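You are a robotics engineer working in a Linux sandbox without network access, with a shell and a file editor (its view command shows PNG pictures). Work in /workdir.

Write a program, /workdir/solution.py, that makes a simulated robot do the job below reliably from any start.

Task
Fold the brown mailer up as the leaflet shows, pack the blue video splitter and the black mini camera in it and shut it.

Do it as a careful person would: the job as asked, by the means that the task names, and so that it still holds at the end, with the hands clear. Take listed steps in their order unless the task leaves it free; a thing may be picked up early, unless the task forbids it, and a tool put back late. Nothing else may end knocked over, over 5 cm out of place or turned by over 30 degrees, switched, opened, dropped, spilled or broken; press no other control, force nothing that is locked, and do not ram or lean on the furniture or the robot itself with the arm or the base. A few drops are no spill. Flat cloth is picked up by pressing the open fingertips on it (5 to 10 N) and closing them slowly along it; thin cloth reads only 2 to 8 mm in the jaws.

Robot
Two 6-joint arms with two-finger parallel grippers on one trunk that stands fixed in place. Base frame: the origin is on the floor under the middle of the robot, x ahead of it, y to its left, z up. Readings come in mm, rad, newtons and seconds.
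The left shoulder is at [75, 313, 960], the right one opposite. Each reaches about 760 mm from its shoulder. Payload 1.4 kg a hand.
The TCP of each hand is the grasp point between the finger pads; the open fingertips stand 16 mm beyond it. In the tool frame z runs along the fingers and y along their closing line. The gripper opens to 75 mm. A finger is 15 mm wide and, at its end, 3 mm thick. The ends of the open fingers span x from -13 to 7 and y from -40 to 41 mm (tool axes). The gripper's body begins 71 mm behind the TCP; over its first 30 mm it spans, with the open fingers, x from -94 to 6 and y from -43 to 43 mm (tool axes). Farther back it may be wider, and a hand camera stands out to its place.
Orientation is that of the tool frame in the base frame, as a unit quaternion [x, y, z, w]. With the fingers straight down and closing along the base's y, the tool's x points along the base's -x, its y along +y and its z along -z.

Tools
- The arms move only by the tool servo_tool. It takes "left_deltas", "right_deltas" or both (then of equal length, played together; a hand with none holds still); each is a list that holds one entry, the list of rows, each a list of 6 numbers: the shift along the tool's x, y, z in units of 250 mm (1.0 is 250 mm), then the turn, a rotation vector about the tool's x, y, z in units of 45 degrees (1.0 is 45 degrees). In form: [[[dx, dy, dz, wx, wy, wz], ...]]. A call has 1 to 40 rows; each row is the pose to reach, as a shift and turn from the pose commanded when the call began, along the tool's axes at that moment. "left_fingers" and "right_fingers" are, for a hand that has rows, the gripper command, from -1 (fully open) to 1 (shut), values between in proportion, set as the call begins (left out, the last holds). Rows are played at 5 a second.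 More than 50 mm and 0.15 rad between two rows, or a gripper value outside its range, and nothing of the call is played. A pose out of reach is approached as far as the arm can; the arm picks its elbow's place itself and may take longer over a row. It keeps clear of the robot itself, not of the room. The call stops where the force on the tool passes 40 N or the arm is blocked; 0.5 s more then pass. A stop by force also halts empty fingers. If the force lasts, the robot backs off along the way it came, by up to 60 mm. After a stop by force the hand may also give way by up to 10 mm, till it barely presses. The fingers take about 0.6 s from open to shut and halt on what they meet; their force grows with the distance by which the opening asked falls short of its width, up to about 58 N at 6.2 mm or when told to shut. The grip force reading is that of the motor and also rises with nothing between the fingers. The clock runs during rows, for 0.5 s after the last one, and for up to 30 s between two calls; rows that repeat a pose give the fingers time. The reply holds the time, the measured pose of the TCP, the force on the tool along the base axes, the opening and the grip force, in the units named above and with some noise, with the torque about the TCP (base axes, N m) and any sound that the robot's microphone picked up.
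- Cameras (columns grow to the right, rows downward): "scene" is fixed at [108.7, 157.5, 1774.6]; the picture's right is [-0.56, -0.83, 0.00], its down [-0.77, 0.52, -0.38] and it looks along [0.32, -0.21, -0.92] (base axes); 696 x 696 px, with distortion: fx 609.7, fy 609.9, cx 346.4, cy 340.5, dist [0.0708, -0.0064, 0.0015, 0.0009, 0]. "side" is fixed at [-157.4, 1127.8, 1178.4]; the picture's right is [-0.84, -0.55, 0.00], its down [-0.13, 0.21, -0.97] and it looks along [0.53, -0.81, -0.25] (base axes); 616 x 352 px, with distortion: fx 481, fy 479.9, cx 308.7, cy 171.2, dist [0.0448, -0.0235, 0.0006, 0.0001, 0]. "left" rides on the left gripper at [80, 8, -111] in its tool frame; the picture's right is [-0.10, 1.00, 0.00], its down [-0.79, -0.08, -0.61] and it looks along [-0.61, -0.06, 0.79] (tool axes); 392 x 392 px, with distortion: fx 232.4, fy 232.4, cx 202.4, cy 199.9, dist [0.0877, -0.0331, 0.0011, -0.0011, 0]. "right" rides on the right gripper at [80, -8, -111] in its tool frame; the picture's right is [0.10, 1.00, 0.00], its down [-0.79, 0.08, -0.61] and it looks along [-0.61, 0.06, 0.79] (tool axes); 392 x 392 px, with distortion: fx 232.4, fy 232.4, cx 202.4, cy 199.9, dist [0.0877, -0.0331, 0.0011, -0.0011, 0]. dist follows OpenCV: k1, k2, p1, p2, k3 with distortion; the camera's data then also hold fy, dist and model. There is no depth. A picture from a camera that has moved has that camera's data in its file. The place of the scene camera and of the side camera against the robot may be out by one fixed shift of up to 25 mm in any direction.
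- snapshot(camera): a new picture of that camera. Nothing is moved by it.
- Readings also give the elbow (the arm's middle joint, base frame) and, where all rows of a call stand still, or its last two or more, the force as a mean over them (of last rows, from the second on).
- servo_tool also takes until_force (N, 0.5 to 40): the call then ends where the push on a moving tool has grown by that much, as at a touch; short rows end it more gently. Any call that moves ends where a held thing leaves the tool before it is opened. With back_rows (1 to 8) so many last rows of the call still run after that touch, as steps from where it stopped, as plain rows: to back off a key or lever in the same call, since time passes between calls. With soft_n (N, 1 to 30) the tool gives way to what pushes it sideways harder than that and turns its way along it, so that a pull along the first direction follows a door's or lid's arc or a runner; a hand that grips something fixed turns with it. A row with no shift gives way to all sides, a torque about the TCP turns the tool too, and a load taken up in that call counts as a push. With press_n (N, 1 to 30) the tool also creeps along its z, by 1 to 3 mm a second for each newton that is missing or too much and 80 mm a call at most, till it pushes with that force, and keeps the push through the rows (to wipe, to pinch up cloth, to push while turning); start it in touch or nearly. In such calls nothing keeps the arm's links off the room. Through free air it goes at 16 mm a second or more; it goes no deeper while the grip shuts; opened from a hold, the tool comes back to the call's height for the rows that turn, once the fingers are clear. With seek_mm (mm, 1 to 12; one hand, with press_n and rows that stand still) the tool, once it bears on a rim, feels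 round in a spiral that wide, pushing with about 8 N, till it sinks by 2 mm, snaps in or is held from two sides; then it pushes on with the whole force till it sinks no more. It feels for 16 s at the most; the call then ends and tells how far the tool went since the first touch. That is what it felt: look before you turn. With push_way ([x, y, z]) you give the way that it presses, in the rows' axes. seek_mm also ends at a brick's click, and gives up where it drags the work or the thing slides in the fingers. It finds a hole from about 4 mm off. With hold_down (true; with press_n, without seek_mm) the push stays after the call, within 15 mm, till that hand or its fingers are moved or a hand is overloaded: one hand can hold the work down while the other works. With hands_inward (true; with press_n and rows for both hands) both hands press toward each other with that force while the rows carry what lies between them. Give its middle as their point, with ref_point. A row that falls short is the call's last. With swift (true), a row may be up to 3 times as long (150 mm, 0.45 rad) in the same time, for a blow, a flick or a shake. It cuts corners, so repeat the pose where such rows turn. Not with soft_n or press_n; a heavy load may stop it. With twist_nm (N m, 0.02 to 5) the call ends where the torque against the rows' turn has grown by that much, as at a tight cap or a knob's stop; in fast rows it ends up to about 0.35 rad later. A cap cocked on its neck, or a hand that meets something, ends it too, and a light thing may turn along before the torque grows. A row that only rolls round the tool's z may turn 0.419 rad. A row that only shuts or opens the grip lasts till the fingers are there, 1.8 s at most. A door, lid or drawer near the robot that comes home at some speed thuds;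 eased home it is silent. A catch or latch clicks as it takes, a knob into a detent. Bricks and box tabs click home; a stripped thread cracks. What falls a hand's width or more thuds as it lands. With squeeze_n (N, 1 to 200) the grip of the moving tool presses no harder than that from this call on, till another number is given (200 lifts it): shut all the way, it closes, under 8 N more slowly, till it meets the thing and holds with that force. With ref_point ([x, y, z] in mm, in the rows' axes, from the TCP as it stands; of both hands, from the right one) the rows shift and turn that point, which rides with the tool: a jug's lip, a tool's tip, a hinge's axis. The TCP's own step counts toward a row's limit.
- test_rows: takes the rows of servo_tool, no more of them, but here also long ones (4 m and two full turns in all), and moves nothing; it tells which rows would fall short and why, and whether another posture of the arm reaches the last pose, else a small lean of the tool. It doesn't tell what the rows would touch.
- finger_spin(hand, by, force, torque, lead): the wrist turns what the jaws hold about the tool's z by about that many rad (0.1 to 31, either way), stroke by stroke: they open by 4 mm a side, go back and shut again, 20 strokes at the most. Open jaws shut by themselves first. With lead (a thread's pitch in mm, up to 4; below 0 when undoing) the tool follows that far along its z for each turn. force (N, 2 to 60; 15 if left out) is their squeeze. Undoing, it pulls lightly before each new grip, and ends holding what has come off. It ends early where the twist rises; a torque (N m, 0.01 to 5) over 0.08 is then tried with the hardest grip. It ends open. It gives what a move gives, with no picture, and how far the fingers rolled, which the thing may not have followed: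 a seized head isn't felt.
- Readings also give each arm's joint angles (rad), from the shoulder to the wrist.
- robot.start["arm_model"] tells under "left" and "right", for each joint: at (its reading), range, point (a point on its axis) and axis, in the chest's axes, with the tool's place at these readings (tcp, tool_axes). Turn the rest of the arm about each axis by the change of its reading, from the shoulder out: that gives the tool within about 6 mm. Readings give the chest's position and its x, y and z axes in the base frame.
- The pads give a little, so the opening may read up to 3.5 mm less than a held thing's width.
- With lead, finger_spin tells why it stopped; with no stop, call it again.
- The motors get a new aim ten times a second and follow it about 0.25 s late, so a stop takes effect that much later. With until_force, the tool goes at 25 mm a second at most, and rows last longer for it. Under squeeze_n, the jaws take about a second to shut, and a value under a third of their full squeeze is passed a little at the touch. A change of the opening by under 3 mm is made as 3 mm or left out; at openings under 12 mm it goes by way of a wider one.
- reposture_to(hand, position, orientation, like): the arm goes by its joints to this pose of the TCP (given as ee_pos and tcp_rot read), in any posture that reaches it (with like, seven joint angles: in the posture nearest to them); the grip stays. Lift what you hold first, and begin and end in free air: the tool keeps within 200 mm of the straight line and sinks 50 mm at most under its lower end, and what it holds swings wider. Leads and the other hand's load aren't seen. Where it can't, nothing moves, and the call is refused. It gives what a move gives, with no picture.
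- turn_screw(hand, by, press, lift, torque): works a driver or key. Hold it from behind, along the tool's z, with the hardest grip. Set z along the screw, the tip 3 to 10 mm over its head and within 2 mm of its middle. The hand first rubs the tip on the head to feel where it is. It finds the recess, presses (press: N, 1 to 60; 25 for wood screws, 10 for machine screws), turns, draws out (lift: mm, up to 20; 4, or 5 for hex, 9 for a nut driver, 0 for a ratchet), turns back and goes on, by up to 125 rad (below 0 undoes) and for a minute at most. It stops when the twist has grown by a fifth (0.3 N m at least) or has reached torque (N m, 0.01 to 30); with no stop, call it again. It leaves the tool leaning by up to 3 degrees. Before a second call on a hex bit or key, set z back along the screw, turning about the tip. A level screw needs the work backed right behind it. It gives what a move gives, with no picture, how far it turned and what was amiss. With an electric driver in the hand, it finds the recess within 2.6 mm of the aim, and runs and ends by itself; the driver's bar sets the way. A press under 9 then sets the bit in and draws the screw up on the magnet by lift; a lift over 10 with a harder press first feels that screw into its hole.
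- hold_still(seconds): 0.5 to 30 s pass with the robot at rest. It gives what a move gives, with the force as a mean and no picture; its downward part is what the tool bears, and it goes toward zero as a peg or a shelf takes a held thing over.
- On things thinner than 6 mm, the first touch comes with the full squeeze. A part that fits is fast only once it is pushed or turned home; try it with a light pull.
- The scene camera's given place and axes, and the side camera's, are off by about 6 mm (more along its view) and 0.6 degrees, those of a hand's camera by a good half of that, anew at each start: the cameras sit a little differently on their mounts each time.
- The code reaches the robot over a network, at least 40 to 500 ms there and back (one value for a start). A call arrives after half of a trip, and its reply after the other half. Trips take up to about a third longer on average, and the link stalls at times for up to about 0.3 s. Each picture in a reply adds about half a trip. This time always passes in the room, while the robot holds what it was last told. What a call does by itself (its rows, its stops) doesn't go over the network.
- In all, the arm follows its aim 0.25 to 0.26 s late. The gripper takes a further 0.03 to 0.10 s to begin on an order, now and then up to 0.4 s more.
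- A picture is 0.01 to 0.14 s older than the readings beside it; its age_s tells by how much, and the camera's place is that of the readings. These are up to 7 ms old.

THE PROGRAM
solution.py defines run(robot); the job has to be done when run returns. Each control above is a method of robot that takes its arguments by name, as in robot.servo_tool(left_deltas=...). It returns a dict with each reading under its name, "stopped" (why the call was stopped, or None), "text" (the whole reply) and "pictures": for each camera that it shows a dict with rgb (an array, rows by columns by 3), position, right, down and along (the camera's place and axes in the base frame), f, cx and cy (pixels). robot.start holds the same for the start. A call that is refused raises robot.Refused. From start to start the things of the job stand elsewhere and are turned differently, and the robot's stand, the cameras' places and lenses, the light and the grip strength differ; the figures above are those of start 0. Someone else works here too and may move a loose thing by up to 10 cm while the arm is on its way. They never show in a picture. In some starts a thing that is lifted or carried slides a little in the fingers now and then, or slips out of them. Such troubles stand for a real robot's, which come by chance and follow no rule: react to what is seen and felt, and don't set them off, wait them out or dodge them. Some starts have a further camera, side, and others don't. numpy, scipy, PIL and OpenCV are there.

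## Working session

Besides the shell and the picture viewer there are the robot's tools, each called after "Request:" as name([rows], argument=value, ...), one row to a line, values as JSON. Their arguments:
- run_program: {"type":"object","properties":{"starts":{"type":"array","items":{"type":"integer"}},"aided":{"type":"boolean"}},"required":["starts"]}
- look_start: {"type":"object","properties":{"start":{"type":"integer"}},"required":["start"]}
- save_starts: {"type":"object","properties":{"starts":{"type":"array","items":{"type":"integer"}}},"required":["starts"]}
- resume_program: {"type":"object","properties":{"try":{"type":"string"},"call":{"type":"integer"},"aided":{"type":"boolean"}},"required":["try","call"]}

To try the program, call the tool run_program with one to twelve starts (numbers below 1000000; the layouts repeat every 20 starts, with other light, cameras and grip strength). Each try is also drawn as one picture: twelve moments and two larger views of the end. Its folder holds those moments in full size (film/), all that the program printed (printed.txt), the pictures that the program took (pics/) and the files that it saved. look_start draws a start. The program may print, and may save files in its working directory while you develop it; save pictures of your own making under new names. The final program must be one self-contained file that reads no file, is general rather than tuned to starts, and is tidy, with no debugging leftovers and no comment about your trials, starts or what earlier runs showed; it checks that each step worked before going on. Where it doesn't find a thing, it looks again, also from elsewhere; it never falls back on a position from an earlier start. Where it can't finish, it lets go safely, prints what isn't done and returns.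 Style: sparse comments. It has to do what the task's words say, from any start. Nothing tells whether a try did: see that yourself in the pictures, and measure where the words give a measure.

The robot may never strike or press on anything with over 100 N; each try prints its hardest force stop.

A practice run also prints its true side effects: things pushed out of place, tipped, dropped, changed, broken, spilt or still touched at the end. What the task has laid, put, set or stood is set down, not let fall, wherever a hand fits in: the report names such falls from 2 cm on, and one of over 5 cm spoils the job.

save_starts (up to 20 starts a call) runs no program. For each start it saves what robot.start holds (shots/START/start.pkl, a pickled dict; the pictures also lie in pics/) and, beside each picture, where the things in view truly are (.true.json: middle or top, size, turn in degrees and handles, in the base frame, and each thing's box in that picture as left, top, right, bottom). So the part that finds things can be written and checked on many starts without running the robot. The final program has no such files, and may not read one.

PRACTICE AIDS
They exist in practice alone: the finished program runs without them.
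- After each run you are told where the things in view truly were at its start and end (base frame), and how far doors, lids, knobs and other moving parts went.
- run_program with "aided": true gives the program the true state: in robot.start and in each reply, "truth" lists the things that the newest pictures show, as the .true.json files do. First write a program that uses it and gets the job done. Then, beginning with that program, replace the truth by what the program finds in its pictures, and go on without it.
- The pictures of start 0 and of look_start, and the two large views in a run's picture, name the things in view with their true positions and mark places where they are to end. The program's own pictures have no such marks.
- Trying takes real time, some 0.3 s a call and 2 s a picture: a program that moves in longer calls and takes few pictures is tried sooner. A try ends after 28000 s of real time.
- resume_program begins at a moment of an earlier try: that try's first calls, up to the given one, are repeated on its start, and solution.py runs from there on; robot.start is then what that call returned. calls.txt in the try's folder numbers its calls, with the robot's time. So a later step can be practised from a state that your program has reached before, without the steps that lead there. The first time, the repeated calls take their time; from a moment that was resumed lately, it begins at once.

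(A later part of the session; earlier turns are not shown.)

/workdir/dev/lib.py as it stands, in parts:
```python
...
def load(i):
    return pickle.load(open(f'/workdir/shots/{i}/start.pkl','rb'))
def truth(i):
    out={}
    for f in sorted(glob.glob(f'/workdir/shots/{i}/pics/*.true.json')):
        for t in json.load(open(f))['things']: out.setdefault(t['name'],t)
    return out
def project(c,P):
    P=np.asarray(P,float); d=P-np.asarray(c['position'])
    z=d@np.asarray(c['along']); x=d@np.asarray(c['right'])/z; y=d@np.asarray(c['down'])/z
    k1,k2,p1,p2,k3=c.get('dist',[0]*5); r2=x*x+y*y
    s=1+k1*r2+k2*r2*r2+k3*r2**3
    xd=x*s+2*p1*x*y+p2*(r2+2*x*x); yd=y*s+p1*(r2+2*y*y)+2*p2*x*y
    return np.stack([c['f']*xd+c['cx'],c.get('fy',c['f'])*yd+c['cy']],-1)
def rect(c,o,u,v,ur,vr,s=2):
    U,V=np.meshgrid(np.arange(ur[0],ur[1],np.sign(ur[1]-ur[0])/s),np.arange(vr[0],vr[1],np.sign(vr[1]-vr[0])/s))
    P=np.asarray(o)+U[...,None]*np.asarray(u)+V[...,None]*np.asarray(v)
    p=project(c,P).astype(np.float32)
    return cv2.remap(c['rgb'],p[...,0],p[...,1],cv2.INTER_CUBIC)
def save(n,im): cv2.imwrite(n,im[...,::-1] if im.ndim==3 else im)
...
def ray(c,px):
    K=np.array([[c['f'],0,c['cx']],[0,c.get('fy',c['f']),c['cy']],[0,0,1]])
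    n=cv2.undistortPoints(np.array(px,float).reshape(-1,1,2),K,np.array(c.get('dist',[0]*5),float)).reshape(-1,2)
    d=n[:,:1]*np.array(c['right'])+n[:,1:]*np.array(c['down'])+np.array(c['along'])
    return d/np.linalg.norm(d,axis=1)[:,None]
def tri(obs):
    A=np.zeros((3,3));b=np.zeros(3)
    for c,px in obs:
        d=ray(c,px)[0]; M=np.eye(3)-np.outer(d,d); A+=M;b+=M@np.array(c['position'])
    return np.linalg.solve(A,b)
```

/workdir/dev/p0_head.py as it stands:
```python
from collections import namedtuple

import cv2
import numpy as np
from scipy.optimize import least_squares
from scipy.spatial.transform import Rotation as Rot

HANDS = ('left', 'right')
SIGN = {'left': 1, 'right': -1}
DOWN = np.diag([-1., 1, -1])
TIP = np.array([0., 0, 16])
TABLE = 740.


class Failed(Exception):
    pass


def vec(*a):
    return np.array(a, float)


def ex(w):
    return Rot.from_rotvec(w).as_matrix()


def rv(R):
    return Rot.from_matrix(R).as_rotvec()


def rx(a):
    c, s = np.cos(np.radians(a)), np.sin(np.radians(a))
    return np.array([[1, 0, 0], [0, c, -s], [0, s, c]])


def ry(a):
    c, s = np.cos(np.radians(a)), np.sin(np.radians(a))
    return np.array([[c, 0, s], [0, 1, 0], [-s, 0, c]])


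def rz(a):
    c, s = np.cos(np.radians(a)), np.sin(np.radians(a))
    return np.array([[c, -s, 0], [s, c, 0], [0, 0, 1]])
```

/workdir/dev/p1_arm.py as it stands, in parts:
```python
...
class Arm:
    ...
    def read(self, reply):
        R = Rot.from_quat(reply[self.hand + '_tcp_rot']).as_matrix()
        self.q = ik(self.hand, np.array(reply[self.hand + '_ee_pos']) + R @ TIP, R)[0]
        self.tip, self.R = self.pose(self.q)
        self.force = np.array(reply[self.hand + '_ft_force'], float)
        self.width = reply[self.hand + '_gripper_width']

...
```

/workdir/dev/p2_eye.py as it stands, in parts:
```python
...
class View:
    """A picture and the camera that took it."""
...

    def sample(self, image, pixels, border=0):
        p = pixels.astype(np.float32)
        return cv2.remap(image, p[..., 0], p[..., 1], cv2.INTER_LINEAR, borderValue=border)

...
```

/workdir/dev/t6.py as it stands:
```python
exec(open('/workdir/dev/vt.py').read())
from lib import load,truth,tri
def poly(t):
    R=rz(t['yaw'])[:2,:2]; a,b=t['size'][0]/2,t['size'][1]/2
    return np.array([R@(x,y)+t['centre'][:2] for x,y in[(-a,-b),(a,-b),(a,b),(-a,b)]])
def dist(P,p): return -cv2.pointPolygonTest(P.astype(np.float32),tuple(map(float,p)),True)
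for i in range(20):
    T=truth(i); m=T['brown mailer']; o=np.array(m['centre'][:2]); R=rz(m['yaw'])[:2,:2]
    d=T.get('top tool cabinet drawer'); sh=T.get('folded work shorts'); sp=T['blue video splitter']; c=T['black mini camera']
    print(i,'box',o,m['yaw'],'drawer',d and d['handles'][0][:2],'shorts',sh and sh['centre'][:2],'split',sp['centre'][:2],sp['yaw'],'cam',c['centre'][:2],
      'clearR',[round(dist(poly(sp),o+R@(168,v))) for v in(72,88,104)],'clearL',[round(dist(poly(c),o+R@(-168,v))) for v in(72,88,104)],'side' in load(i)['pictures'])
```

```bash
cd /workdir; ls runs/021_start13 runs/021_start13/pics runs/021_start13/film; tail -20 runs/021_start13/log.txt; python3 dev/t6.py; cat shots/13/pics/000_scene.true.json | head -c 3500
```

```text
runs/021_start13:
calls.txt
film
film.png
fit114_left.png
fit118_left.png
fit133_right.png
fit137_right.png
log.pkl
log.txt
pics
printed.txt
solution.py
state_end.pkl
state_free.pkl
state_sideL.pkl
state_sideR.pkl

runs/021_start13/film:
00_237s.png
01_251s.png
02_251s.png
03_265s.png
04_265s.png
05_280s.png
06_280s.png
07_299s.png
08_299s.png
09_316s.png
10_316s.png
11_322s.png

runs/021_start13/pics:
145_left.json
145_left.png
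150_left.json
150_left.png
167_right.json
167_right.png
171_right.json
171_right.png
lift:10 #136 292s R 158,-18,141 e-0,-1,-0 F-1,-1,-1 w60/0 bw=90 fw=88 lbe=90 lfe=90 liw=93 low=90 lwt=88 rfe=92 @391,-14,-86 tilt 3
  see right OK 213 283 pose 379.9,-14.2,-86.4 moved 0.7,4.9,1.5 f=84 b=91 lfe=90 lbe=90 lo=90 lt=89 li=89 rfe=92 rbe=92 ro=20
  see right OK 214 289 pose 379.5,-14.1,-86.4 moved -0.4,0.1,0.0 f=84 b=91 lfe=90 lbe=90 lo=91 lt=89 li=89 rfe=92 rbe=92 ro=19
  MEASURE right right outer 19 true nan lead 13.8
side_wall:11 #138 299s R 105,-12,125 e-3,-0,-1 F1,0,0 w0/46 lbe=90 lfe=90 liw=93 low=90 lwt=88 rbe=91 rfe=92 riw=6 row=88 rwt=7 @391,-14,-86 tilt 3
side_wall:14 #139 301s R 77,-9,100 e-5,3,2 F3,-2,2 w0/45 lbe=90 lfe=90 liw=92 low=90 lwt=88 rbe=91 rfe=92 riw=13 row=90 rwt=40 @391,-14,-86 tilt 3
side_wall:15 #140 303s R 94,-8,99 e-14,4,4 F-1,2,1 w60/0 lbe=90 lfe=90 liw=92 low=90 lwt=88 rbe=91 rfe=92 riw=10 row=90 rwt=52 @390,-15,-86 tilt 3
side_wall:16 #141 305s R 98,-15,36 e-2,-3,-2 F0,0,3 w60/0 fw=88 lbe=90 lfe=90 liw=92 low=90 lwt=88 rbe=91 rfe=91 riw=38 row=89 rwt=98 @390,-15,-86 tilt 3
side_wall:18 #142 307s R 94,26,27 e-7,-8,-6 F-2,0,3 w42/1 bw=90 lbe=90 lfe=90 liw=92 low=90 lwt=88 rbe=90 rfe=90 riw=49 row=89 rwt=98 @390,-15,-86 tilt 3
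side_wall:19 #143 308s R 107,31,28 e2,-3,-3 F1,0,2 w8/59 lbe=90 lfe=90 liw=92 low=90 lwt=88 rbe=90 rfe=90 riw=106 row=90 rwt=74 @392,-14,-85 tilt 3
side_wall:20 #144 310s R 107,31,28 e2,-3,-3 F1,-2,1 w9/10 lbe=90 lfe=90 liw=92 low=90 lwt=89 rbe=90 rfe=90 riw=106 row=90 rwt=74 @392,-14,-85 tilt 3
   TEXT ['heard: click, click']
side_wall:21 #145 312s R 108,22,12 e3,-12,-6 F1,-1,23 w9/5 lbe=90 lfe=90 liw=92 low=90 lwt=89 rbe=90 rfe=90 riw=90 row=90 rwt=90 @391,-14,-86 tilt 2
side_wall:22 #146 314s R 108,17,5 e3,-17,-11 F-1,0,29 w9/6 lbe=90 lfe=90 liw=92 low=90 lwt=89 rbe=90 rfe=90 riw=90 row=90 rwt=91 @391,-14,-86 tilt 2
side_wall:23 #147 316s R 106,25,21 e-2,9,14 F-0,2,19 w8/59 lbe=90 lfe=90 liw=91 low=90 lwt=89 rbe=90 rfe=90 riw=90 row=90 rwt=90 @391,-14,-86 tilt 5
== free call 147 wall 161
free:1 #148 317s L -102,22,28 e2,7,17 F-4,-5,9 w8/59 | R 107,25,22 e-1,9,15 F2,1,18 w8/58 lbe=90 lfe=90 liw=91 low=90 lwt=89 rbe=90 rfe=90 riw=90 row=90 rwt=90 @392,-15,-86 tilt 5
free:1 #149 320s L -96,23,26 e8,8,15 F-1,-2,6 w36/1 | R 107,27,24 e-1,10,17 F1,0,1 w36/0 bw=89 lbe=90 lfe=90 liw=91 low=90 lwt=89 rbe=90 rfe=90 riw=89 row=90 rwt=90 @388,-11,-87
free:2 #150 322s L -104,-10,98 e-0,-0,2 F-3,-2,-2 w36/0 | R 108,-10,91 e0,-1,-1 F-0,0,-2 w36/0 lbe=90 lfe=90 liw=91 low=90 lwt=89 rbe=90 rfe=90 riw=89 row=90 rwt=90 @388,-11,-87
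== end call 150 wall 170
0 box [388.  78.] -107.0 drawer [388.0, -600.0] shorts [408.0, 578.0] split [634.0, -148.0] 117.0 cam [640.0, 245.0] clearR [181, 166, 151] clearL [111, 96, 82] True
1 box [391.  34.] -120.0 drawer None shorts [408.0, 478.0] split [596.0, -238.0] -26.0 cam [642.0, 243.0] clearR [187, 171, 155] clearL [122, 120, 119] True
2 box [278. 110.] -84.0 drawer None shorts [358.0, 578.0] split [457.0, -160.0] -155.0 cam [500.0, 337.0] clearR [116, 111, 106] clearL [148, 133, 117] True
3 box [355.  16.] -100.0 drawer [388.0, -650.0] shorts [408.0, 528.0] split [595.0, -207.0] -154.0 cam [574.0, 293.0] clearR [147, 131, 115] clearL [149, 140, 131] True
4 box [441.  12.] -61.0 drawer None shorts [458.0, 528.0] split [674.0, -166.0] 27.0 cam [668.0, 292.0] clearR [77, 78, 78] clearL [244, 228, 212] True
5 box [359.  89.] -111.0 drawer [388.0, -650.0] shorts None split [594.0, -208.0] 28.0 cam [640.0, 243.0] clearR [207, 192, 176] clearL [129, 116, 104] True
6 box [325.  32.] -86.0 drawer [338.0, -700.0] shorts [358.0, 478.0] split [462.0, -241.0] 16.0 cam [497.0, 252.0] clearR [99, 96, 92] clearL [98, 82, 67] True
7 box [297.  14.] -108.0 drawer [338.0, -650.0] shorts [358.0, 528.0] split [528.0, -193.0] 146.0 cam [570.0, 252.0] clearR [156, 140, 125] clearL [156, 145, 137] True
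8 box [315.  52.] -102.0 drawer [338.0, -650.0] shorts [358.0, 528.0] split [575.0, -218.0] 172.0 cam [561.0, 218.0] clearR [182, 166, 150] clearL [113, 98, 84] True
9 box [308. -63.] -76.0 drawer [338.0, -750.0] shorts None split [556.0, -280.0] -16.0 cam [437.0, 182.0] clearR [96, 83, 72] clearL [96, 82, 68] True
10 box [321.  24.] -92.0 drawer [338.0, -600.0] shorts [358.0, 578.0] split [498.0, -166.0] -2.0 cam [539.0, 335.0] clearR [55, 39, 23] clearL [179, 168, 157] True
11 box [290. -87.] -80.0 drawer None shorts [358.0, 428.0] split [498.0, -282.0] -8.0 cam [403.0, 159.0] clearR [56, 42, 30] clearL [73, 59, 46] True
12 box [329.  77.] -100.0 drawer [338.0, -600.0] shorts [358.0, 578.0] split [557.0, -145.0] 21.0 cam [498.0, 303.0] clearR [133, 117, 102] clearL [72, 64, 60] True
13 box [376.   4.] -97.0 drawer [388.0, -750.0] shorts [408.0, 428.0] split [643.0, -294.0] -82.0 cam [660.0, 191.0] clearR [199, 183, 168] clearL [174, 159, 144] True
14 box [342.   9.] -75.0 drawer None shorts [408.0, 578.0] split [620.0, -124.0] 54.0 cam [486.0, 288.0] clearR [116, 102, 88] clearL [133, 119, 105] True
15 box [331. 102.] -71.0 drawer [338.0, -650.0] shorts [358.0, 528.0] split [534.0, -201.0] -43.0 cam [622.0, 301.0] clearR [125, 124, 126] clearL [251, 236, 221] True
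16 box [378.  26.] -106.0 drawer [438.0, -650.0] shorts [458.0, 528.0] split [544.0, -216.0] -139.0 cam [607.0, 178.0] clearR [118, 104, 91] clearL [94, 79, 63] True
17 box [376.   7.] -82.0 drawer [388.0, -650.0] shorts None split [632.0, -157.0] -105.0 cam [455.0, 233.0] clearR [136, 121, 106] clearL [31, 26, 25] True
18 box [365.   9.] -107.0 drawer [388.0, -700.0] shorts [408.0, 478.0] split [589.0, -233.0] -14.0 cam [626.0, 153.0] clearR [156, 140, 124] clearL [115, 100, 85] True
19 box [388.  49.] -106.0 drawer [388.0, -650.0] shorts [408.0, 528.0] split [599.0, -200.0] 143.0 cam [556.0, 269.0] clearR [139, 124, 108] clearL [67, 62, 62] True
{"time_s": 0.0, "things": [{"name": "brown mailer", "centre": [376.0, 4.0, 741.0], "size": [216.0, 118.0, 3.0], "yaw": -97.0, "tilt": 0, "foot_top_z": [740.0, 743.0], "box": [282, 347, 413, 455]}, {"name": "blue video splitter", "centre": [643.0, -294.0, 750.0], "size": [113.0, 44.0, 20.0], "yaw": -82.0, "tilt": 0, "foot_top_z": [740.0, 760.0], "box": [370, 193, 416, 236]}, {"name": "brown mailer inside", "top": [380.0, 3.0, 743.0], "size": [172.0, 91.0], "yaw": -97.0}, {"name": "black mini camera", "centre": [660.0, 191.0, 751.0], "size": [40.0, 40.0, 22.0], "yaw": 100.0, "tilt": 0, "foot_top_z": [740.0, 762.0], "box": [170, 320, 200, 349]}, {"name": "folded work shorts", "centre": [408.0, 428.0, 764.0], "size": [317.0, 278.0, 16.0], "yaw": -89.0, "tilt": 0, "foot_top_z": [753.0, 774.0], "box": [3, 440, 232, 646]}, {"name": "folded work shorts", "centre": [402.0, 419.0, 748.0], "size": [317.0, 278.0, 16.0], "yaw": -91.0, "tilt": 0, "foot_top_z": [737.0, 758.0], "box": [96, 441, 237, 640]}, {"name": "top tool cabinet drawer", "centre": [551.0, -750.0, 872.0], "handles": [[388.0, -750.0, 912.0]], "moves": "slides", "axis": [-1.0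, 0.0, 0.0], "now": 0.0, "shut_open": [0.0, 375.0], "box": [527, 146, 681, 237]}, {"name": "brown mailer left inner wall", "centre": [403.0, 219.0, 741.0], "handles": [[406.0, 244.0, 741.0]], "moves": "turns", "axis": [0.99, -0.13, 0.0], "pivot": [399.0, 186.0, 741.0], "now": 0.0, "shut_open": [90.0, 0.0], "box": [215, 417, 273, 489]}, {"name": "second tool cabinet drawer", "centre": [551.0, -750.0, 779.0], "handles": [[388.0, -750.0, 819.0]], "moves": "slides", "axis": [-1.0, 0.0, 0.0], "now": 0.0, "shut_open": [0.0, 375.0], "box": [513, 148, 686, 259]}, {"name": "brown mailer right inner wall", "centre": [348.0, -211.0, 741.0], "handles": [[345.0, -237.0, 741.0]], "moves": "turns", "axis": [-0.99, 0.13, 0.0], "pivot": [353.0, -178.0, 741.0], "now": 0.0, "shut_open": [90.0, 0.0], "box": [418, 318, 476, 382]}, {"name": "brown mailer left wall top", "centre": [398.0, 182.0, 741.0], "moves": "turns", "axis": [0.99, -0.13, 0.0], "pivot": [398.0, 179.0, 741.0], "now": 0.0, "shut_open": [90.0, 0.0], "box": [248, 416, 276, 473]}, {"name": "brown mailer right wall top", "centre": [353.0, -175.0, 741.0], "moves": "turns", "axis": [-0.99, 0.13, 0.0], "pivot": [353.0, -171.0, 741.0], "now": 0.0, "shut_open": [90.0, 0.0], "box": [414, 332, 447, 383]}, {"name": "third tool cabinet drawer", "centre": [551.0, -750.0, 685.0], "handles": [[388.0, -750.0, 725.0]], "moves": "slides", "axis": [-1.0, 0.0, 0.0], "now": 0.0, "shut_open": [0.0, 375.0], "box": [501, 157, 689, 278]}, {"name": "brown mailer left front ear", "centre": [301.0, 146.0, 741.0], "handles": [[308.0, 166.0, 741.0]], "moves": "turns", "axis": [0.99, -0.13, 0.0], "pivot": [296.0, 120.0, 741.0], "now": -0.0, "shut_open": [90.0, 0.0], "box": [287, 455, 329, 493]}, {"name": "brown mailer left outer wall", "centre": [394.0, 145.0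, 741.0], "moves": "turns", "axis": [0.99, -0.13, 0.0], "pivot": [389.0, 111.0, 741.0], "now": -0.0, "shut_open": [90.0, 0.0], "box": [249, 398, 310, 473]}, {"name": "brown mailer right outer wall", "centre": [358.0, -137.0, 741.0], "moves": "turns", "axis": [-0.99, 0.13, 0.0], "pivot": [362.0, -104.0, 741.0], "now": -0.0, "shut_open": [90.0, 0.0], "box": [383, 332, 445, 401]}]}
```

View /workdir/v/leaf.png

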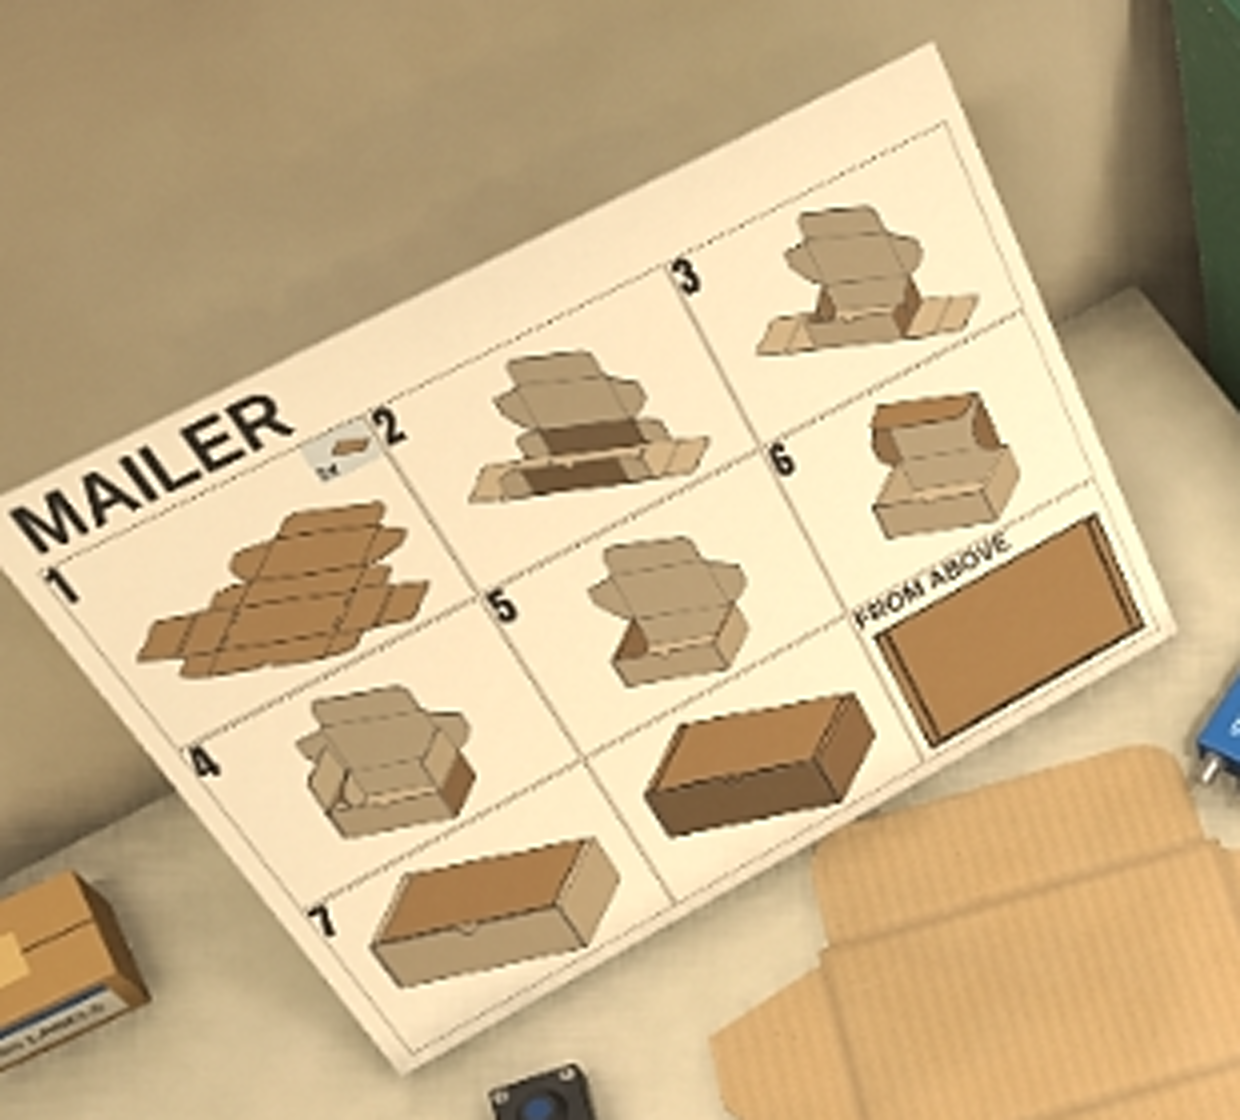

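View /workdir/runs/021_start13/film/11_322s.png

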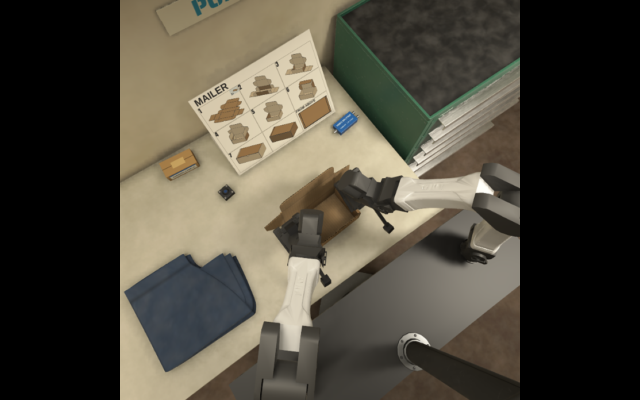

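```bash
cd /workdir; ls runs/021_start13/*.png; cat dev/mont.py; tail -12 runs/021_start13/calls.txt | cut -c1-200; ls runs/021_start13/pics -la | head -30; cat dev/t7.py
```

```text
runs/021_start13/film.png
runs/021_start13/fit114_left.png
runs/021_start13/fit118_left.png
runs/021_start13/fit133_right.png
runs/021_start13/fit137_right.png
import sys,cv2,numpy as np,os
out=sys.argv[1]; h=int(sys.argv[2]); ncol=int(sys.argv[3]); ims=[]
for f in sys.argv[4:]:
    crop=None
    if ':' in f: f,c=f.split(':'); crop=list(map(int,c.split(',')))
    im=cv2.imread(f)
    if crop: im=im[crop[1]:crop[3],crop[0]:crop[2]]
    s=h/im.shape[0]; im=cv2.resize(im,None,fx=s,fy=s,interpolation=cv2.INTER_CUBIC if s>1 else cv2.INTER_AREA)
    im=im[:h]; 
    cv2.putText(im,os.path.basename(f)[:-4],(4,14),0,.5,(0,255,0),1); ims.append(im)
rows=[np.hstack(ims[i:i+ncol]) for i in range(0,len(ims),ncol)]
W=max(r.shape[1] for r in rows)
cv2.imwrite(out,np.vstack([np.pad(r,((0,0),(0,W-r.shape[1]),(0,0))) for r in rows]))
139 300.9 s servo_tool
140 302.7 s servo_tool
141 304.8 s servo_tool
142 306.7 s servo_tool
143 308.4 s servo_tool
144 309.8 s servo_tool
145 312.3 s servo_tool
146 314.2 s servo_tool
147 316.1 s servo_tool
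148 317.4 s servo_tool
149 320.0 s servo_tool
150 321.7 s servo_tool
total 868
drwxr-xr-x 2 agent agent   4096 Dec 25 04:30 .
drwxr-xr-x 4 agent agent   4096 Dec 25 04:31 ..
-rw-r--r-- 1 agent agent    274 Jan  1  1970 145_left.json
-rw-r--r-- 1 agent agent 198173 Jan  1  1970 145_left.png
-rw-r--r-- 1 agent agent    272 Jan  1  1970 150_left.json
-rw-r--r-- 1 agent agent 196731 Jan  1  1970 150_left.png
-rw-r--r-- 1 agent agent    275 Jan  1  1970 167_right.json
-rw-r--r-- 1 agent agent 228599 Jan  1  1970 167_right.png
-rw-r--r-- 1 agent agent    276 Jan  1  1970 171_right.json
-rw-r--r-- 1 agent agent 230798 Jan  1  1970 171_right.png
from lib import *
ims=[]
for i in (0,2,4,9,10,11,13,15,17,18):
    c=load(i)['pictures']['scene']
    im=rect(c,(0,0,740),(0,-1,0),(1,0,0),(-560,480),(900,100),.36)
    ims.append(cv2.putText(np.ascontiguousarray(im),str(i),(4,16),0,.6,(0,255,0),2))
save('/tmp/a.png',np.vstack([np.hstack(ims[k:k+5]) for k in (0,5)]))
o=[]
for n in ('blue video splitter','black mini camera'):
    r=[]
    for i in range(0,20,2):
        c=load(i)['pictures']['scene']; t=truth(i)[n]; x,y,z=t['centre']
        r.append(rect(c,(x,y,760),(0,-1,0),(1,0,0),(-75,75),(75,-75),1.25)[:187,:187])
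    o.append(np.hstack(r))
a=cv2.imread('/tmp/a.png')[...,::-1]; b=np.vstack(o); W=min(a.shape[1],b.shape[1])
save('/tmp/a.png',np.vstack([a[:,:W],b[:,:W]]))
```

```bash
cd /workdir; python3 dev/mont.py /tmp/a.png 696 2 shots/0/pics/000_scene.png shots/0/pics/000_side.png; cat shots/0/pics/000_scene.json; python3 - <<'E'
import sys; sys.path.insert(0,'dev')
from lib import *
for i in range(20):
    T=truth(i); print(i,list(load(i)['pictures']),[ (k,v.get('centre'),v.get('size')) for k,v in T.items() if 'mailer' not in k and 'drawer' not in k and 'shorts' not in k and 'splitter' not in k and 'camera' not in k])
E
```

```text
{"position": [108.7, 157.5, 1774.6], "right": [-0.5604, -0.8282, 0.0], "down": [-0.7658, 0.5182, -0.3808], "along": [0.3154, -0.2134, -0.9246], "f": 609.7, "cx": 346.4, "cy": 340.5, "fy": 609.9, "dist": [0.0708, -0.0064, 0.0015, 0.0009, 0], "model": "radial", "age_s": 0.031}0 ['scene', 'right', 'left', 'side'] []
1 ['scene', 'right', 'left', 'side'] []
2 ['scene', 'right', 'left', 'side'] []
3 ['scene', 'right', 'left', 'side'] []
4 ['scene', 'right', 'left', 'side'] []
5 ['scene', 'right', 'left', 'side'] []
6 ['scene', 'right', 'left', 'side'] []
7 ['scene', 'right', 'left', 'side'] []
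8 ['scene', 'right', 'left', 'side'] []
9 ['scene', 'right', 'left', 'side'] []
10 ['scene', 'right', 'left', 'side'] []
11 ['scene', 'right', 'left', 'side'] []
12 ['scene', 'right', 'left', 'side'] []
13 ['scene', 'right', 'left', 'side'] []
14 ['scene', 'right', 'left', 'side'] []
15 ['scene', 'right', 'left', 'side'] []
16 ['scene', 'right', 'left', 'side'] []
17 ['scene', 'right', 'left', 'side'] []
18 ['scene', 'right', 'left', 'side'] []
19 ['scene', 'right', 'left', 'side'] []
```

View /tmp/a.png

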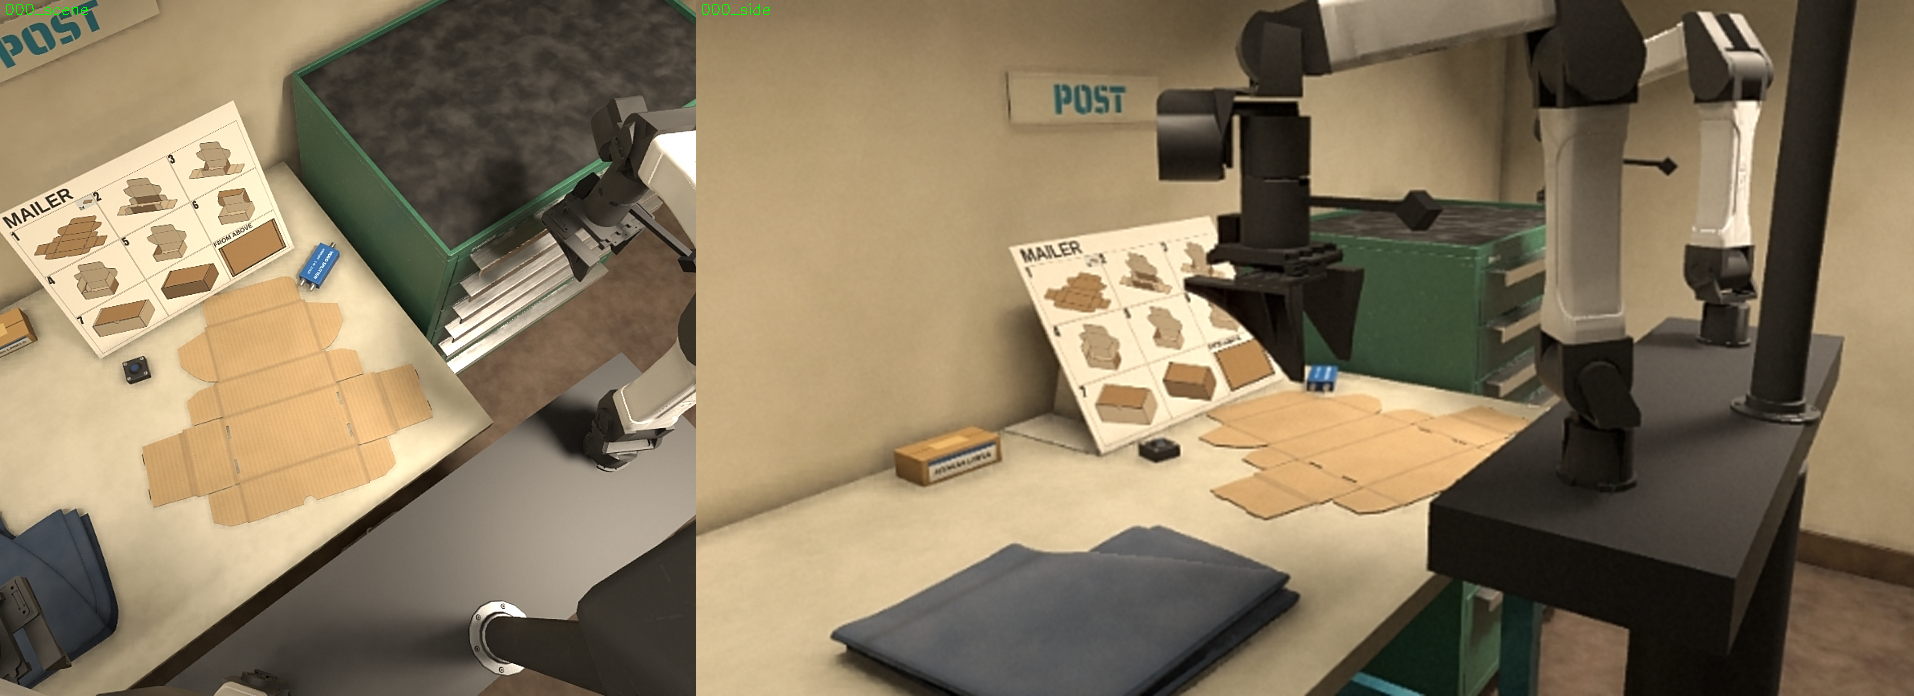

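```bash
cd /workdir; python3 - <<'E'
import sys; sys.path.insert(0,'dev')
from lib import *
np.set_printoptions(precision=0,suppress=True)
P=load(0)['pictures']; a,b=P['scene'],P['side']; s=696/352
S=lambda x,y:((x-696)/s,y/s)
print('cab front',tri([(a,(446,252)),(b,S(1478,251))]))
print('leaf TR',tri([(a,(234,101)),(b,S(1211,217))]))
print('leaf BL',tri([(a,(100,358)),(b,S(1102,455))]))
def onz(c,px,z):
    d=ray(c,px)[0]; e=np.array(c['position']); return e+d*(z-e[2])/d[2]
print('leaf BR',onz(a,(294,247),740),'table corner',onz(a,(492,420),740),onz(a,(285,163),740))
for z in (940,960,980,1000): print(z,onz(a,(446,252),z),onz(a,(293,74),z))
ims=[]
for i in range(20):
    c=load(i)['pictures']['scene']
    im=rect(c,(0,0,740),(0,-1,0),(1,0,0),(-560,480),(900,100),.36)
    ims.append(cv2.putText(np.ascontiguousarray(im),str(i),(4,16),0,.6,(0,255,0),2))
save('/tmp/a.png',np.vstack([np.hstack(ims[k:k+5]) for k in (0,5,10,15)]))
E
```

```text
cab front [ 425. -247.  946.]
leaf TR [ 838. -111.  984.]
leaf BL [690. 307. 730.]
leaf BR [ 683. -107.  740.] table corner [ 197. -207.  740.] [ 863. -199.  740.]
940 [ 430. -249.  940.] [ 872. -244.  940.]
960 [ 423. -239.  960.] [ 853. -234.  960.]
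980 [ 415. -229.  980.] [ 835. -225.  980.]
1000 [ 407. -220. 1000.] [ 817. -215. 1000.]
```

View /tmp/a.png

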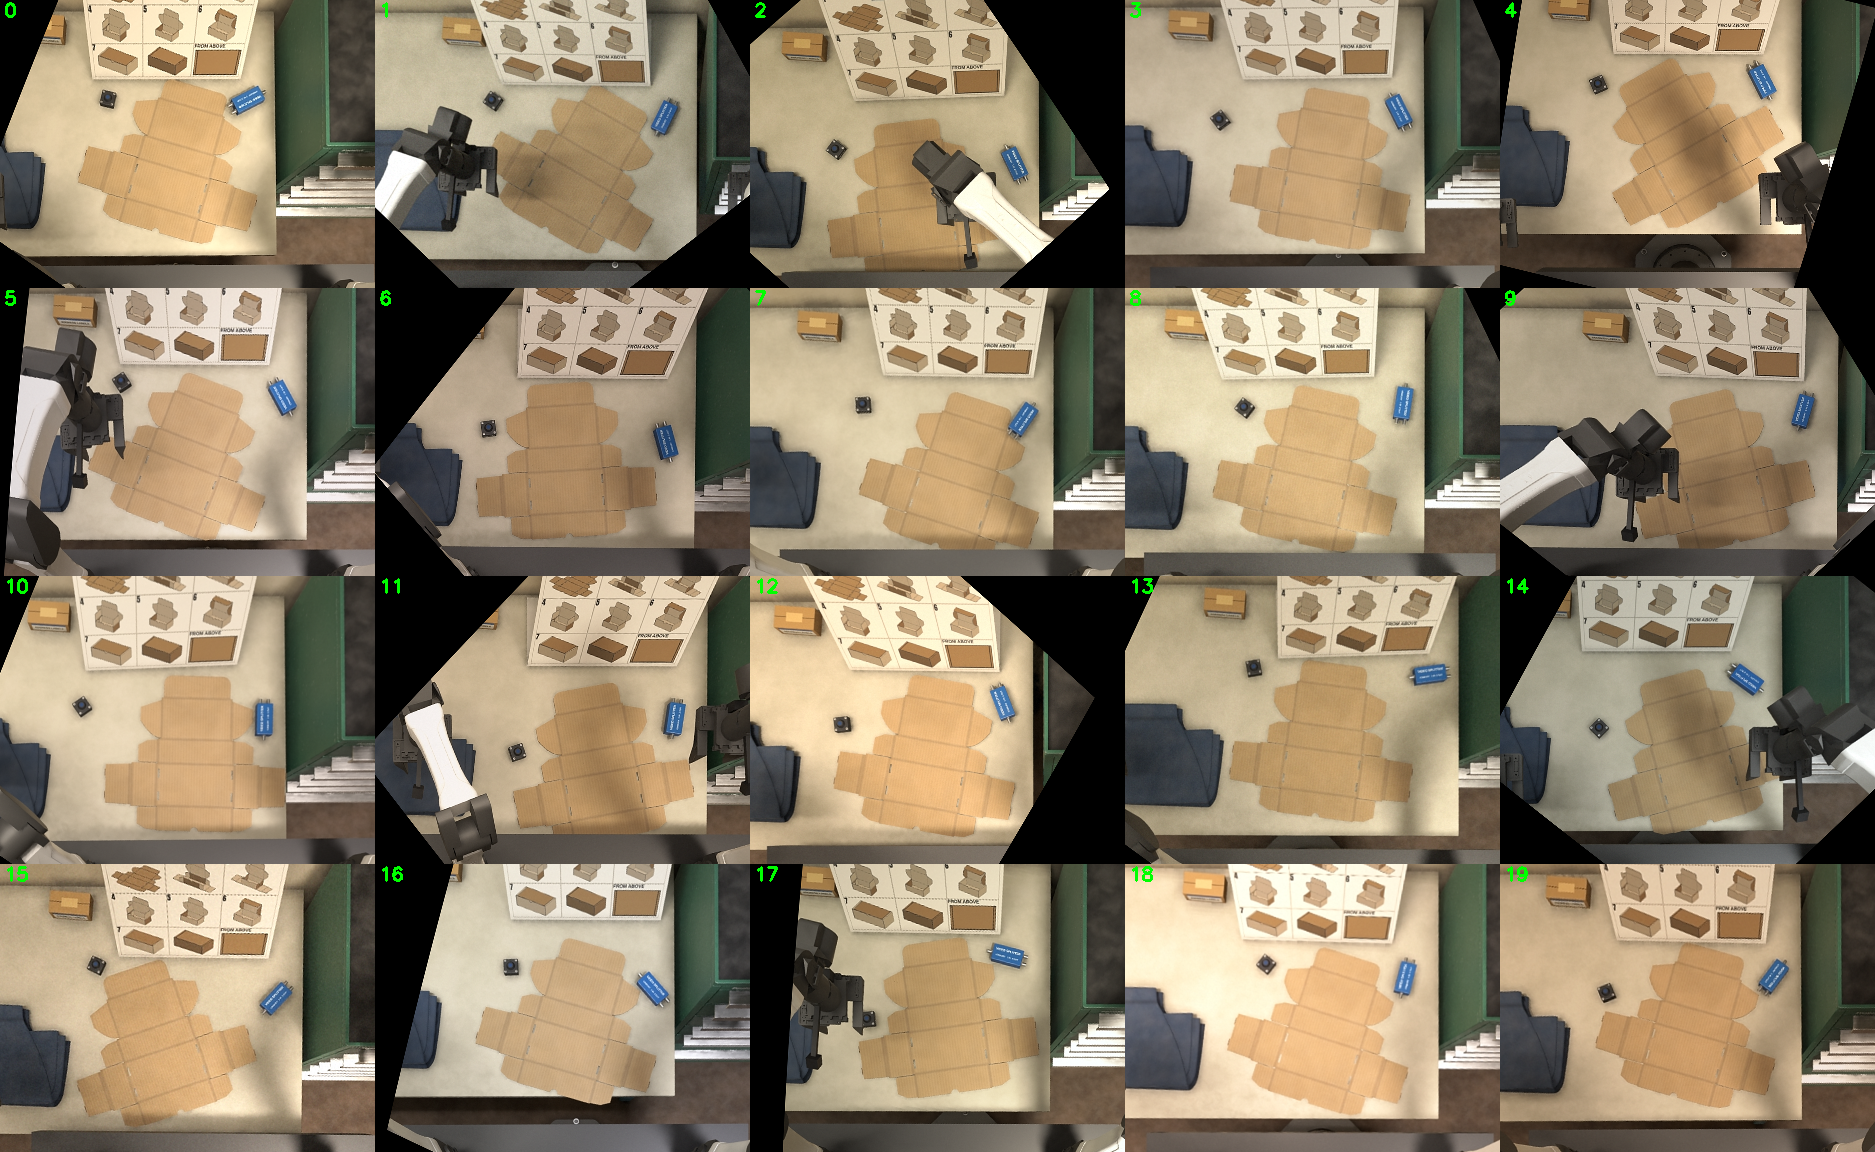

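```bash
cd /workdir; python3 - <<'E'
import sys; sys.path.insert(0,'dev')
from lib import *
np.set_printoptions(precision=2,suppress=True)
ims=[[],[]]
for i in range(20):
    c=load(i)['pictures']['scene']; T=truth(i); o=[]
    for k,(n,pts) in enumerate((('blue video splitter',[(0,17),(30,-17),(-30,17)]),('black mini camera',[(0,0),(15,0),(0,-15),(45,0)]))):
        t=T[n]; a=np.radians(t['yaw']); R=np.array([[np.cos(a),-np.sin(a)],[np.sin(a),np.cos(a)]])
        for p in pts:
            px=project(c,[*(R@p+t['centre'][:2]),t['foot_top_z'][1]]).round().astype(int); o.append(','.join(map(str,c['rgb'][px[1],px[0]])))
        if i<8: ims[k].append(rect(c,(*t['centre'][:2],t['foot_top_z'][1]),(*R[:,0],0),(*R[:,1],0),(-70,70),(45,-45),1.7)[:152,:237])
    if i%2==0: print(i,*o)
save('/tmp/a.png',np.vstack([np.hstack(r) for r in ims]))
E
```

```text
0 61,111,163 130,136,134 168,152,119 216,195,157 207,188,150 223,202,163 253,232,196
2 213,236,255 61,70,81 150,134,104 182,168,131 193,177,140 58,55,47 193,178,139
4 55,102,154 76,98,121 53,98,149 59,57,56 146,131,105 63,57,51 188,169,137
6 36,67,106 35,66,107 43,71,112 27,25,22 27,22,21 65,58,50 181,164,141
8 141,134,116 117,163,210 144,138,117 48,46,46 71,74,81 77,72,58 231,219,179
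10 60,106,161 50,102,161 69,104,150 69,75,91 52,48,45 71,66,60 211,194,165
12 174,196,226 220,198,160 187,204,221 84,75,66 213,189,154 239,214,170 251,224,179
14 54,94,144 167,165,146 60,101,151 44,44,42 140,138,119 146,143,127 169,166,146
16 70,107,157 59,105,166 76,112,160 70,84,112 72,71,68 60,58,52 225,216,192
18 64,117,179 233,210,175 73,121,177 93,77,66 124,110,97 255,233,199 254,233,197
```

View /tmp/a.png

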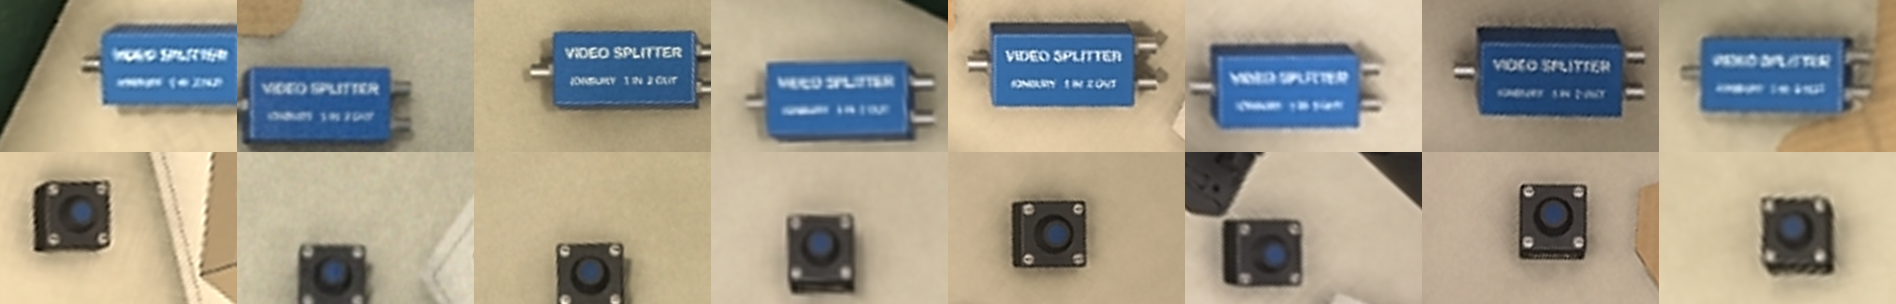

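```bash
cd /workdir/dev; cat > p5_pack.py <<'E'


# ---------------------------------------------------------------- packing

Thing = namedtuple('Thing', 'name hand size berth')
SPLITTER = Thing('the video splitter', 'right', (83, 44, 20), 26)
CAMERA = Thing('the mini camera', 'left', (40, 40, 16), -61)
CUBE = np.array(np.meshgrid(*[(-.5, .5)] * 3)).reshape(3, -1).T


def find(view, eye, axes, thing, floor=TABLE):
    """Place and turn of the blob that fits the thing's outline best, or None."""
    size, z = np.array(thing.size), floor + thing.size[2] / 2
    mask = view.warm < -.5 if thing is SPLITTER else view.dark & (view.warm < .55) | (view.warm < -.2)
    mask = cv2.morphologyEx(mask.astype(np.uint8), cv2.MORPH_OPEN, np.ones((3, 3)))
    outline = lambda x: cv2.convexHull(view.project(CUBE * size @ rz(x[2]).T + (x[0], x[1], z), eye, axes).astype(np.float32))
    best = (.62, None)
    for contour in cv2.findContours(mask, cv2.RETR_EXTERNAL, cv2.CHAIN_APPROX_NONE)[0]:
        hull = cv2.convexHull(contour).astype(np.float32)
        area = cv2.contourArea(hull)
        if area < 60 or cv2.contourArea(contour) < .6 * area:
            continue
        x, y, _ = view.ground(contour.mean((0, 1)), z, eye, axes)
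        if not (200 < x < 780 and abs(y) < 520 and .45 < area / cv2.contourArea(outline((x, y, 0))) < 1.7):
            continue

        def misfit(pose):
            shape = outline(pose)
            both = cv2.intersectConvexConvex(shape, hull)[0]
            return 1 - both / (area + cv2.contourArea(shape) - both)
        guess = min((vec(x, y, a) for a in range(0, 180, 10)), key=misfit)
        fit = minimize(misfit, guess, method='Nelder-Mead',
                       options={'initial_simplex': guess + np.eye(4, 3) * 4, 'xatol': .2, 'fatol': .002})
        blue = view.warm[cv2.fillConvexPoly(np.zeros_like(mask), hull.astype(int), 1) > 0]
        if thing is SPLITTER or np.mean(blue < -.5) < .4 and np.percentile(blue, 50) > -.2:
            best = max(best, (1 - fit.fun, fit.x), key=lambda b: b[0])
    find.score = best[0]
    return best[1]
E
sed -i 's/from scipy.optimize import least_squares/from scipy.optimize import least_squares, minimize/' p0_head.py
python3 - <<'E'
s=open('/workdir/dev/p2_eye.py').read()
s=s.replace('''    def sample(self, image''','''    def ground(self, pixel, z, eye, axes):
        ray = axes @ np.r_[cv2.undistortPoints(((pixel - self.middle) / self.focal)[None, None], np.eye(3), self.dist).ravel(), 1]
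        return eye + ray * (z - eye[2]) / min(ray[2], -.01)

    def sample(self, image''')
open('/workdir/dev/p2_eye.py','w').write(s)
E
cat > t8.py <<'E'
from lib import *
import time
G={}; exec(''.join(open(f'/workdir/dev/{f}.py').read() for f in('p0_head','p1_arm','p2_eye','p3_base','p4_fold','p5_pack')),G); globals().update(G)
np.set_printoptions(precision=0,suppress=True)
for i in range(20):
    v=View(load(i)['pictures']['scene']); T=truth(i); o=[]; t0=time.time()
    for th,n,m in((SPLITTER,'blue video splitter',180),(CAMERA,'black mini camera',90)):
        x=find(v,v.eye,v.axes,th); t=T[n]
        o.append(None if x is None else (x[:2]-t['centre'][:2],round((x[2]-t['yaw']+m/2)%m-m/2),round(find.score,2)))
    print(i,*[' '.join(map(str,a)) if a else None for a in o],'%.2f'%(time.time()-t0),sep=' | ')
E
python3 t8.py
```

```text
0 | [-12.  19.] 8 0.74 | [-18.  15.] 23 0.63 | 0.02
1 | [-22.  -5.] 4 0.83 | None | 0.01
2 | [-11. -10.] -1 0.81 | [-146. -319.] 28 0.65 | 0.02
3 | [-4.  9.] -6 0.76 | None | 0.01
4 | [-2.  1.] 8 0.77 | [-4. -6.] 0 0.74 | 0.01
5 | [ -1. -14.] -8 0.78 | [ -4. -23.] -8 0.63 | 0.02
6 | [ 8. -3.] 8 0.8 | None | 0.01
7 | [ 8. -5.] 4 0.8 | None | 0.01
8 | [5. 7.] -4 0.84 | None | 0.01
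9 | [ 1. -1.] 3 0.84 | [-220.   15.] -24 0.77 | 0.03
10 | [ 4. -4.] -6 0.79 | None | 0.01
11 | [ 7. 13.] -9 0.75 | None | 0.02
12 | [-7.  7.] -1 0.81 | None | 0.01
13 | [-18.   9.] 7 0.76 | None | 0.01
14 | [-8.  2.] -1 0.85 | None | 0.01
15 | [-10.  -1.] 2 0.81 | None | 0.01
16 | [8. 8.] 7 0.82 | None | 0.02
17 | [14.  3.] 2 0.79 | None | 0.01
18 | [-6. 17.] -6 0.75 | None | 0.01
19 | [-12.   1.] 8 0.72 | None | 0.01
```

```bash
cd /workdir/dev; cat > p5_pack.py <<'E'


# ---------------------------------------------------------------- packing

Thing = namedtuple('Thing', 'name hand size berth')
SPLITTER = Thing('the video splitter', 'right', (83, 44, 20), 26)
CAMERA = Thing('the mini camera', 'left', (40, 40, 16), -61)
CUBE = np.array(np.meshgrid(*[(-.5, .5)] * 3)).reshape(3, -1).T


def blobs(view, seeds):
    """Each seed grown to where its colour is halfway to that of its surroundings: hull, colour, and its contrast."""
    square = lambda n: np.ones((n, n), np.uint8)
    count, label, stats, _ = cv2.connectedComponentsWithStats(cv2.morphologyEx(seeds.astype(np.uint8), cv2.MORPH_OPEN, square(3)))
    for k in range(1, count):
        if 60 < stats[k, 4] < 20000:
            seed = (label == k).astype(np.uint8)
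            near = cv2.dilate(seed, square(9))
            colour, around = np.median(view.rgb[seed > 0], 0), np.median(view.rgb[cv2.dilate(near, square(7)) > near], 0)
            share = (view.rgb - around) @ (colour - around) / (np.sum((colour - around) ** 2) + 1)
            grown = cv2.morphologyEx((share > .5).astype(np.uint8) * near, cv2.MORPH_OPEN, square(3)) | seed
            contour = max(cv2.findContours(grown, cv2.RETR_EXTERNAL, cv2.CHAIN_APPROX_NONE)[0], key=cv2.contourArea)
            hull = cv2.convexHull(contour).astype(np.float32)
            if cv2.contourArea(contour) > .6 * cv2.contourArea(hull):
                yield hull + .6 * np.sign(hull - hull.mean(0)), colour, around.mean() / (colour.mean() + 1)


def find(view, eye, axes, thing, floor=TABLE):
    """Place and turn of the blob that fits the thing's outline best, or None."""
    size, z = np.array(thing.size), floor + thing.size[2] / 2
    top = view.rgb.max(2)
    seeds = view.warm < -.5 if thing is SPLITTER else (top < .42 * np.percentile(top, 85)) & (view.warm < .5)
    outline = lambda x: cv2.convexHull(view.project(CUBE * size @ rz(x[2]).T + (x[0], x[1], z), eye, axes).astype(np.float32))
    best = (.65, None)
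    for hull, colour, contrast in blobs(view, seeds):
        area, moments = cv2.contourArea(hull), cv2.moments(hull)
        x, y, _ = view.ground(vec(moments['m10'], moments['m01']) / moments['m00'], z, eye, axes)
        if not (200 < x < 780 and abs(y) < 520 and .45 < area / cv2.contourArea(outline((x, y, 0))) < 1.7):
            continue
        if thing is CAMERA and (contrast < 1.7 or colour[2] > 1.35 * colour[0] + 4):
            continue

        def misfit(pose):
            shape = outline(pose)
            both = cv2.intersectConvexConvex(shape, hull)[0]
            return 1 - both / (area + cv2.contourArea(shape) - both)
        guess = min((vec(x, y, a) for a in range(0, 180, 10)), key=misfit)
        fit = minimize(misfit, guess, method='Nelder-Mead',
                       options={'initial_simplex': guess + np.eye(4, 3) * 4, 'xatol': .2, 'fatol': .002})
        best = max(best, (1 - fit.fun, fit.x), key=lambda b: b[0])
    find.score = best[0]
    return best[1]
E
python3 t8.py
```

```text
0 | [-17.  25.] 0 0.92 | [-19.  15.] -1 0.93 | 0.17
1 | [-26.  -7.] -2 0.86 | [-24. -15.] 1 0.89 | 0.16
2 | [-14. -12.] 0 0.93 | [-16. -20.] -6 0.88 | 0.12
3 | [-9.  9.] 1 0.95 | [-10.  -1.] -2 0.93 | 0.11
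4 | [-3.  2.] -1 0.91 | [-5. -6.] 0 0.9 | 0.08
5 | [ -5. -13.] 1 0.88 | [ -6. -22.] 2 0.91 | 0.12
6 | [6. 0.] 0 0.93 | [10. -6.] 2 0.92 | 0.09
7 | [ 3. -3.] -1 0.88 | [ 2. -9.] 3 0.93 | 0.11
8 | [0. 7.] 0 0.88 | [2. 8.] -2 0.91 | 0.13
9 | [-2. -1.] 0 0.88 | None | 0.10
10 | [-1. -2.] 1 0.91 | [-5. -4.] 5 0.91 | 0.15
11 | [ 3. 18.] -1 0.91 | [ 5. 10.] 1 0.92 | 0.16
12 | [-13.   2.] 2 0.92 | [-12.  -5.] 0 0.92 | 0.09
13 | [-20.  14.] -1 0.91 | [-20.  11.] -1 0.89 | 0.14
14 | [-12.   5.] 0 0.89 | [-10.  -2.] 3 0.92 | 0.08
15 | [-11.  -3.] -2 0.86 | [ -6. -11.] 8 0.88 | 0.20
16 | [5. 8.] 2 0.91 | [3. 3.] -3 0.92 | 0.13
17 | [9. 4.] 0 0.91 | None | 0.11
18 | [-9. 18.] 2 0.89 | [-7. 13.] 6 0.87 | 0.11
19 | [-17.   2.] -1 0.88 | [-17.  -7.] -5 0.94 | 0.19
```

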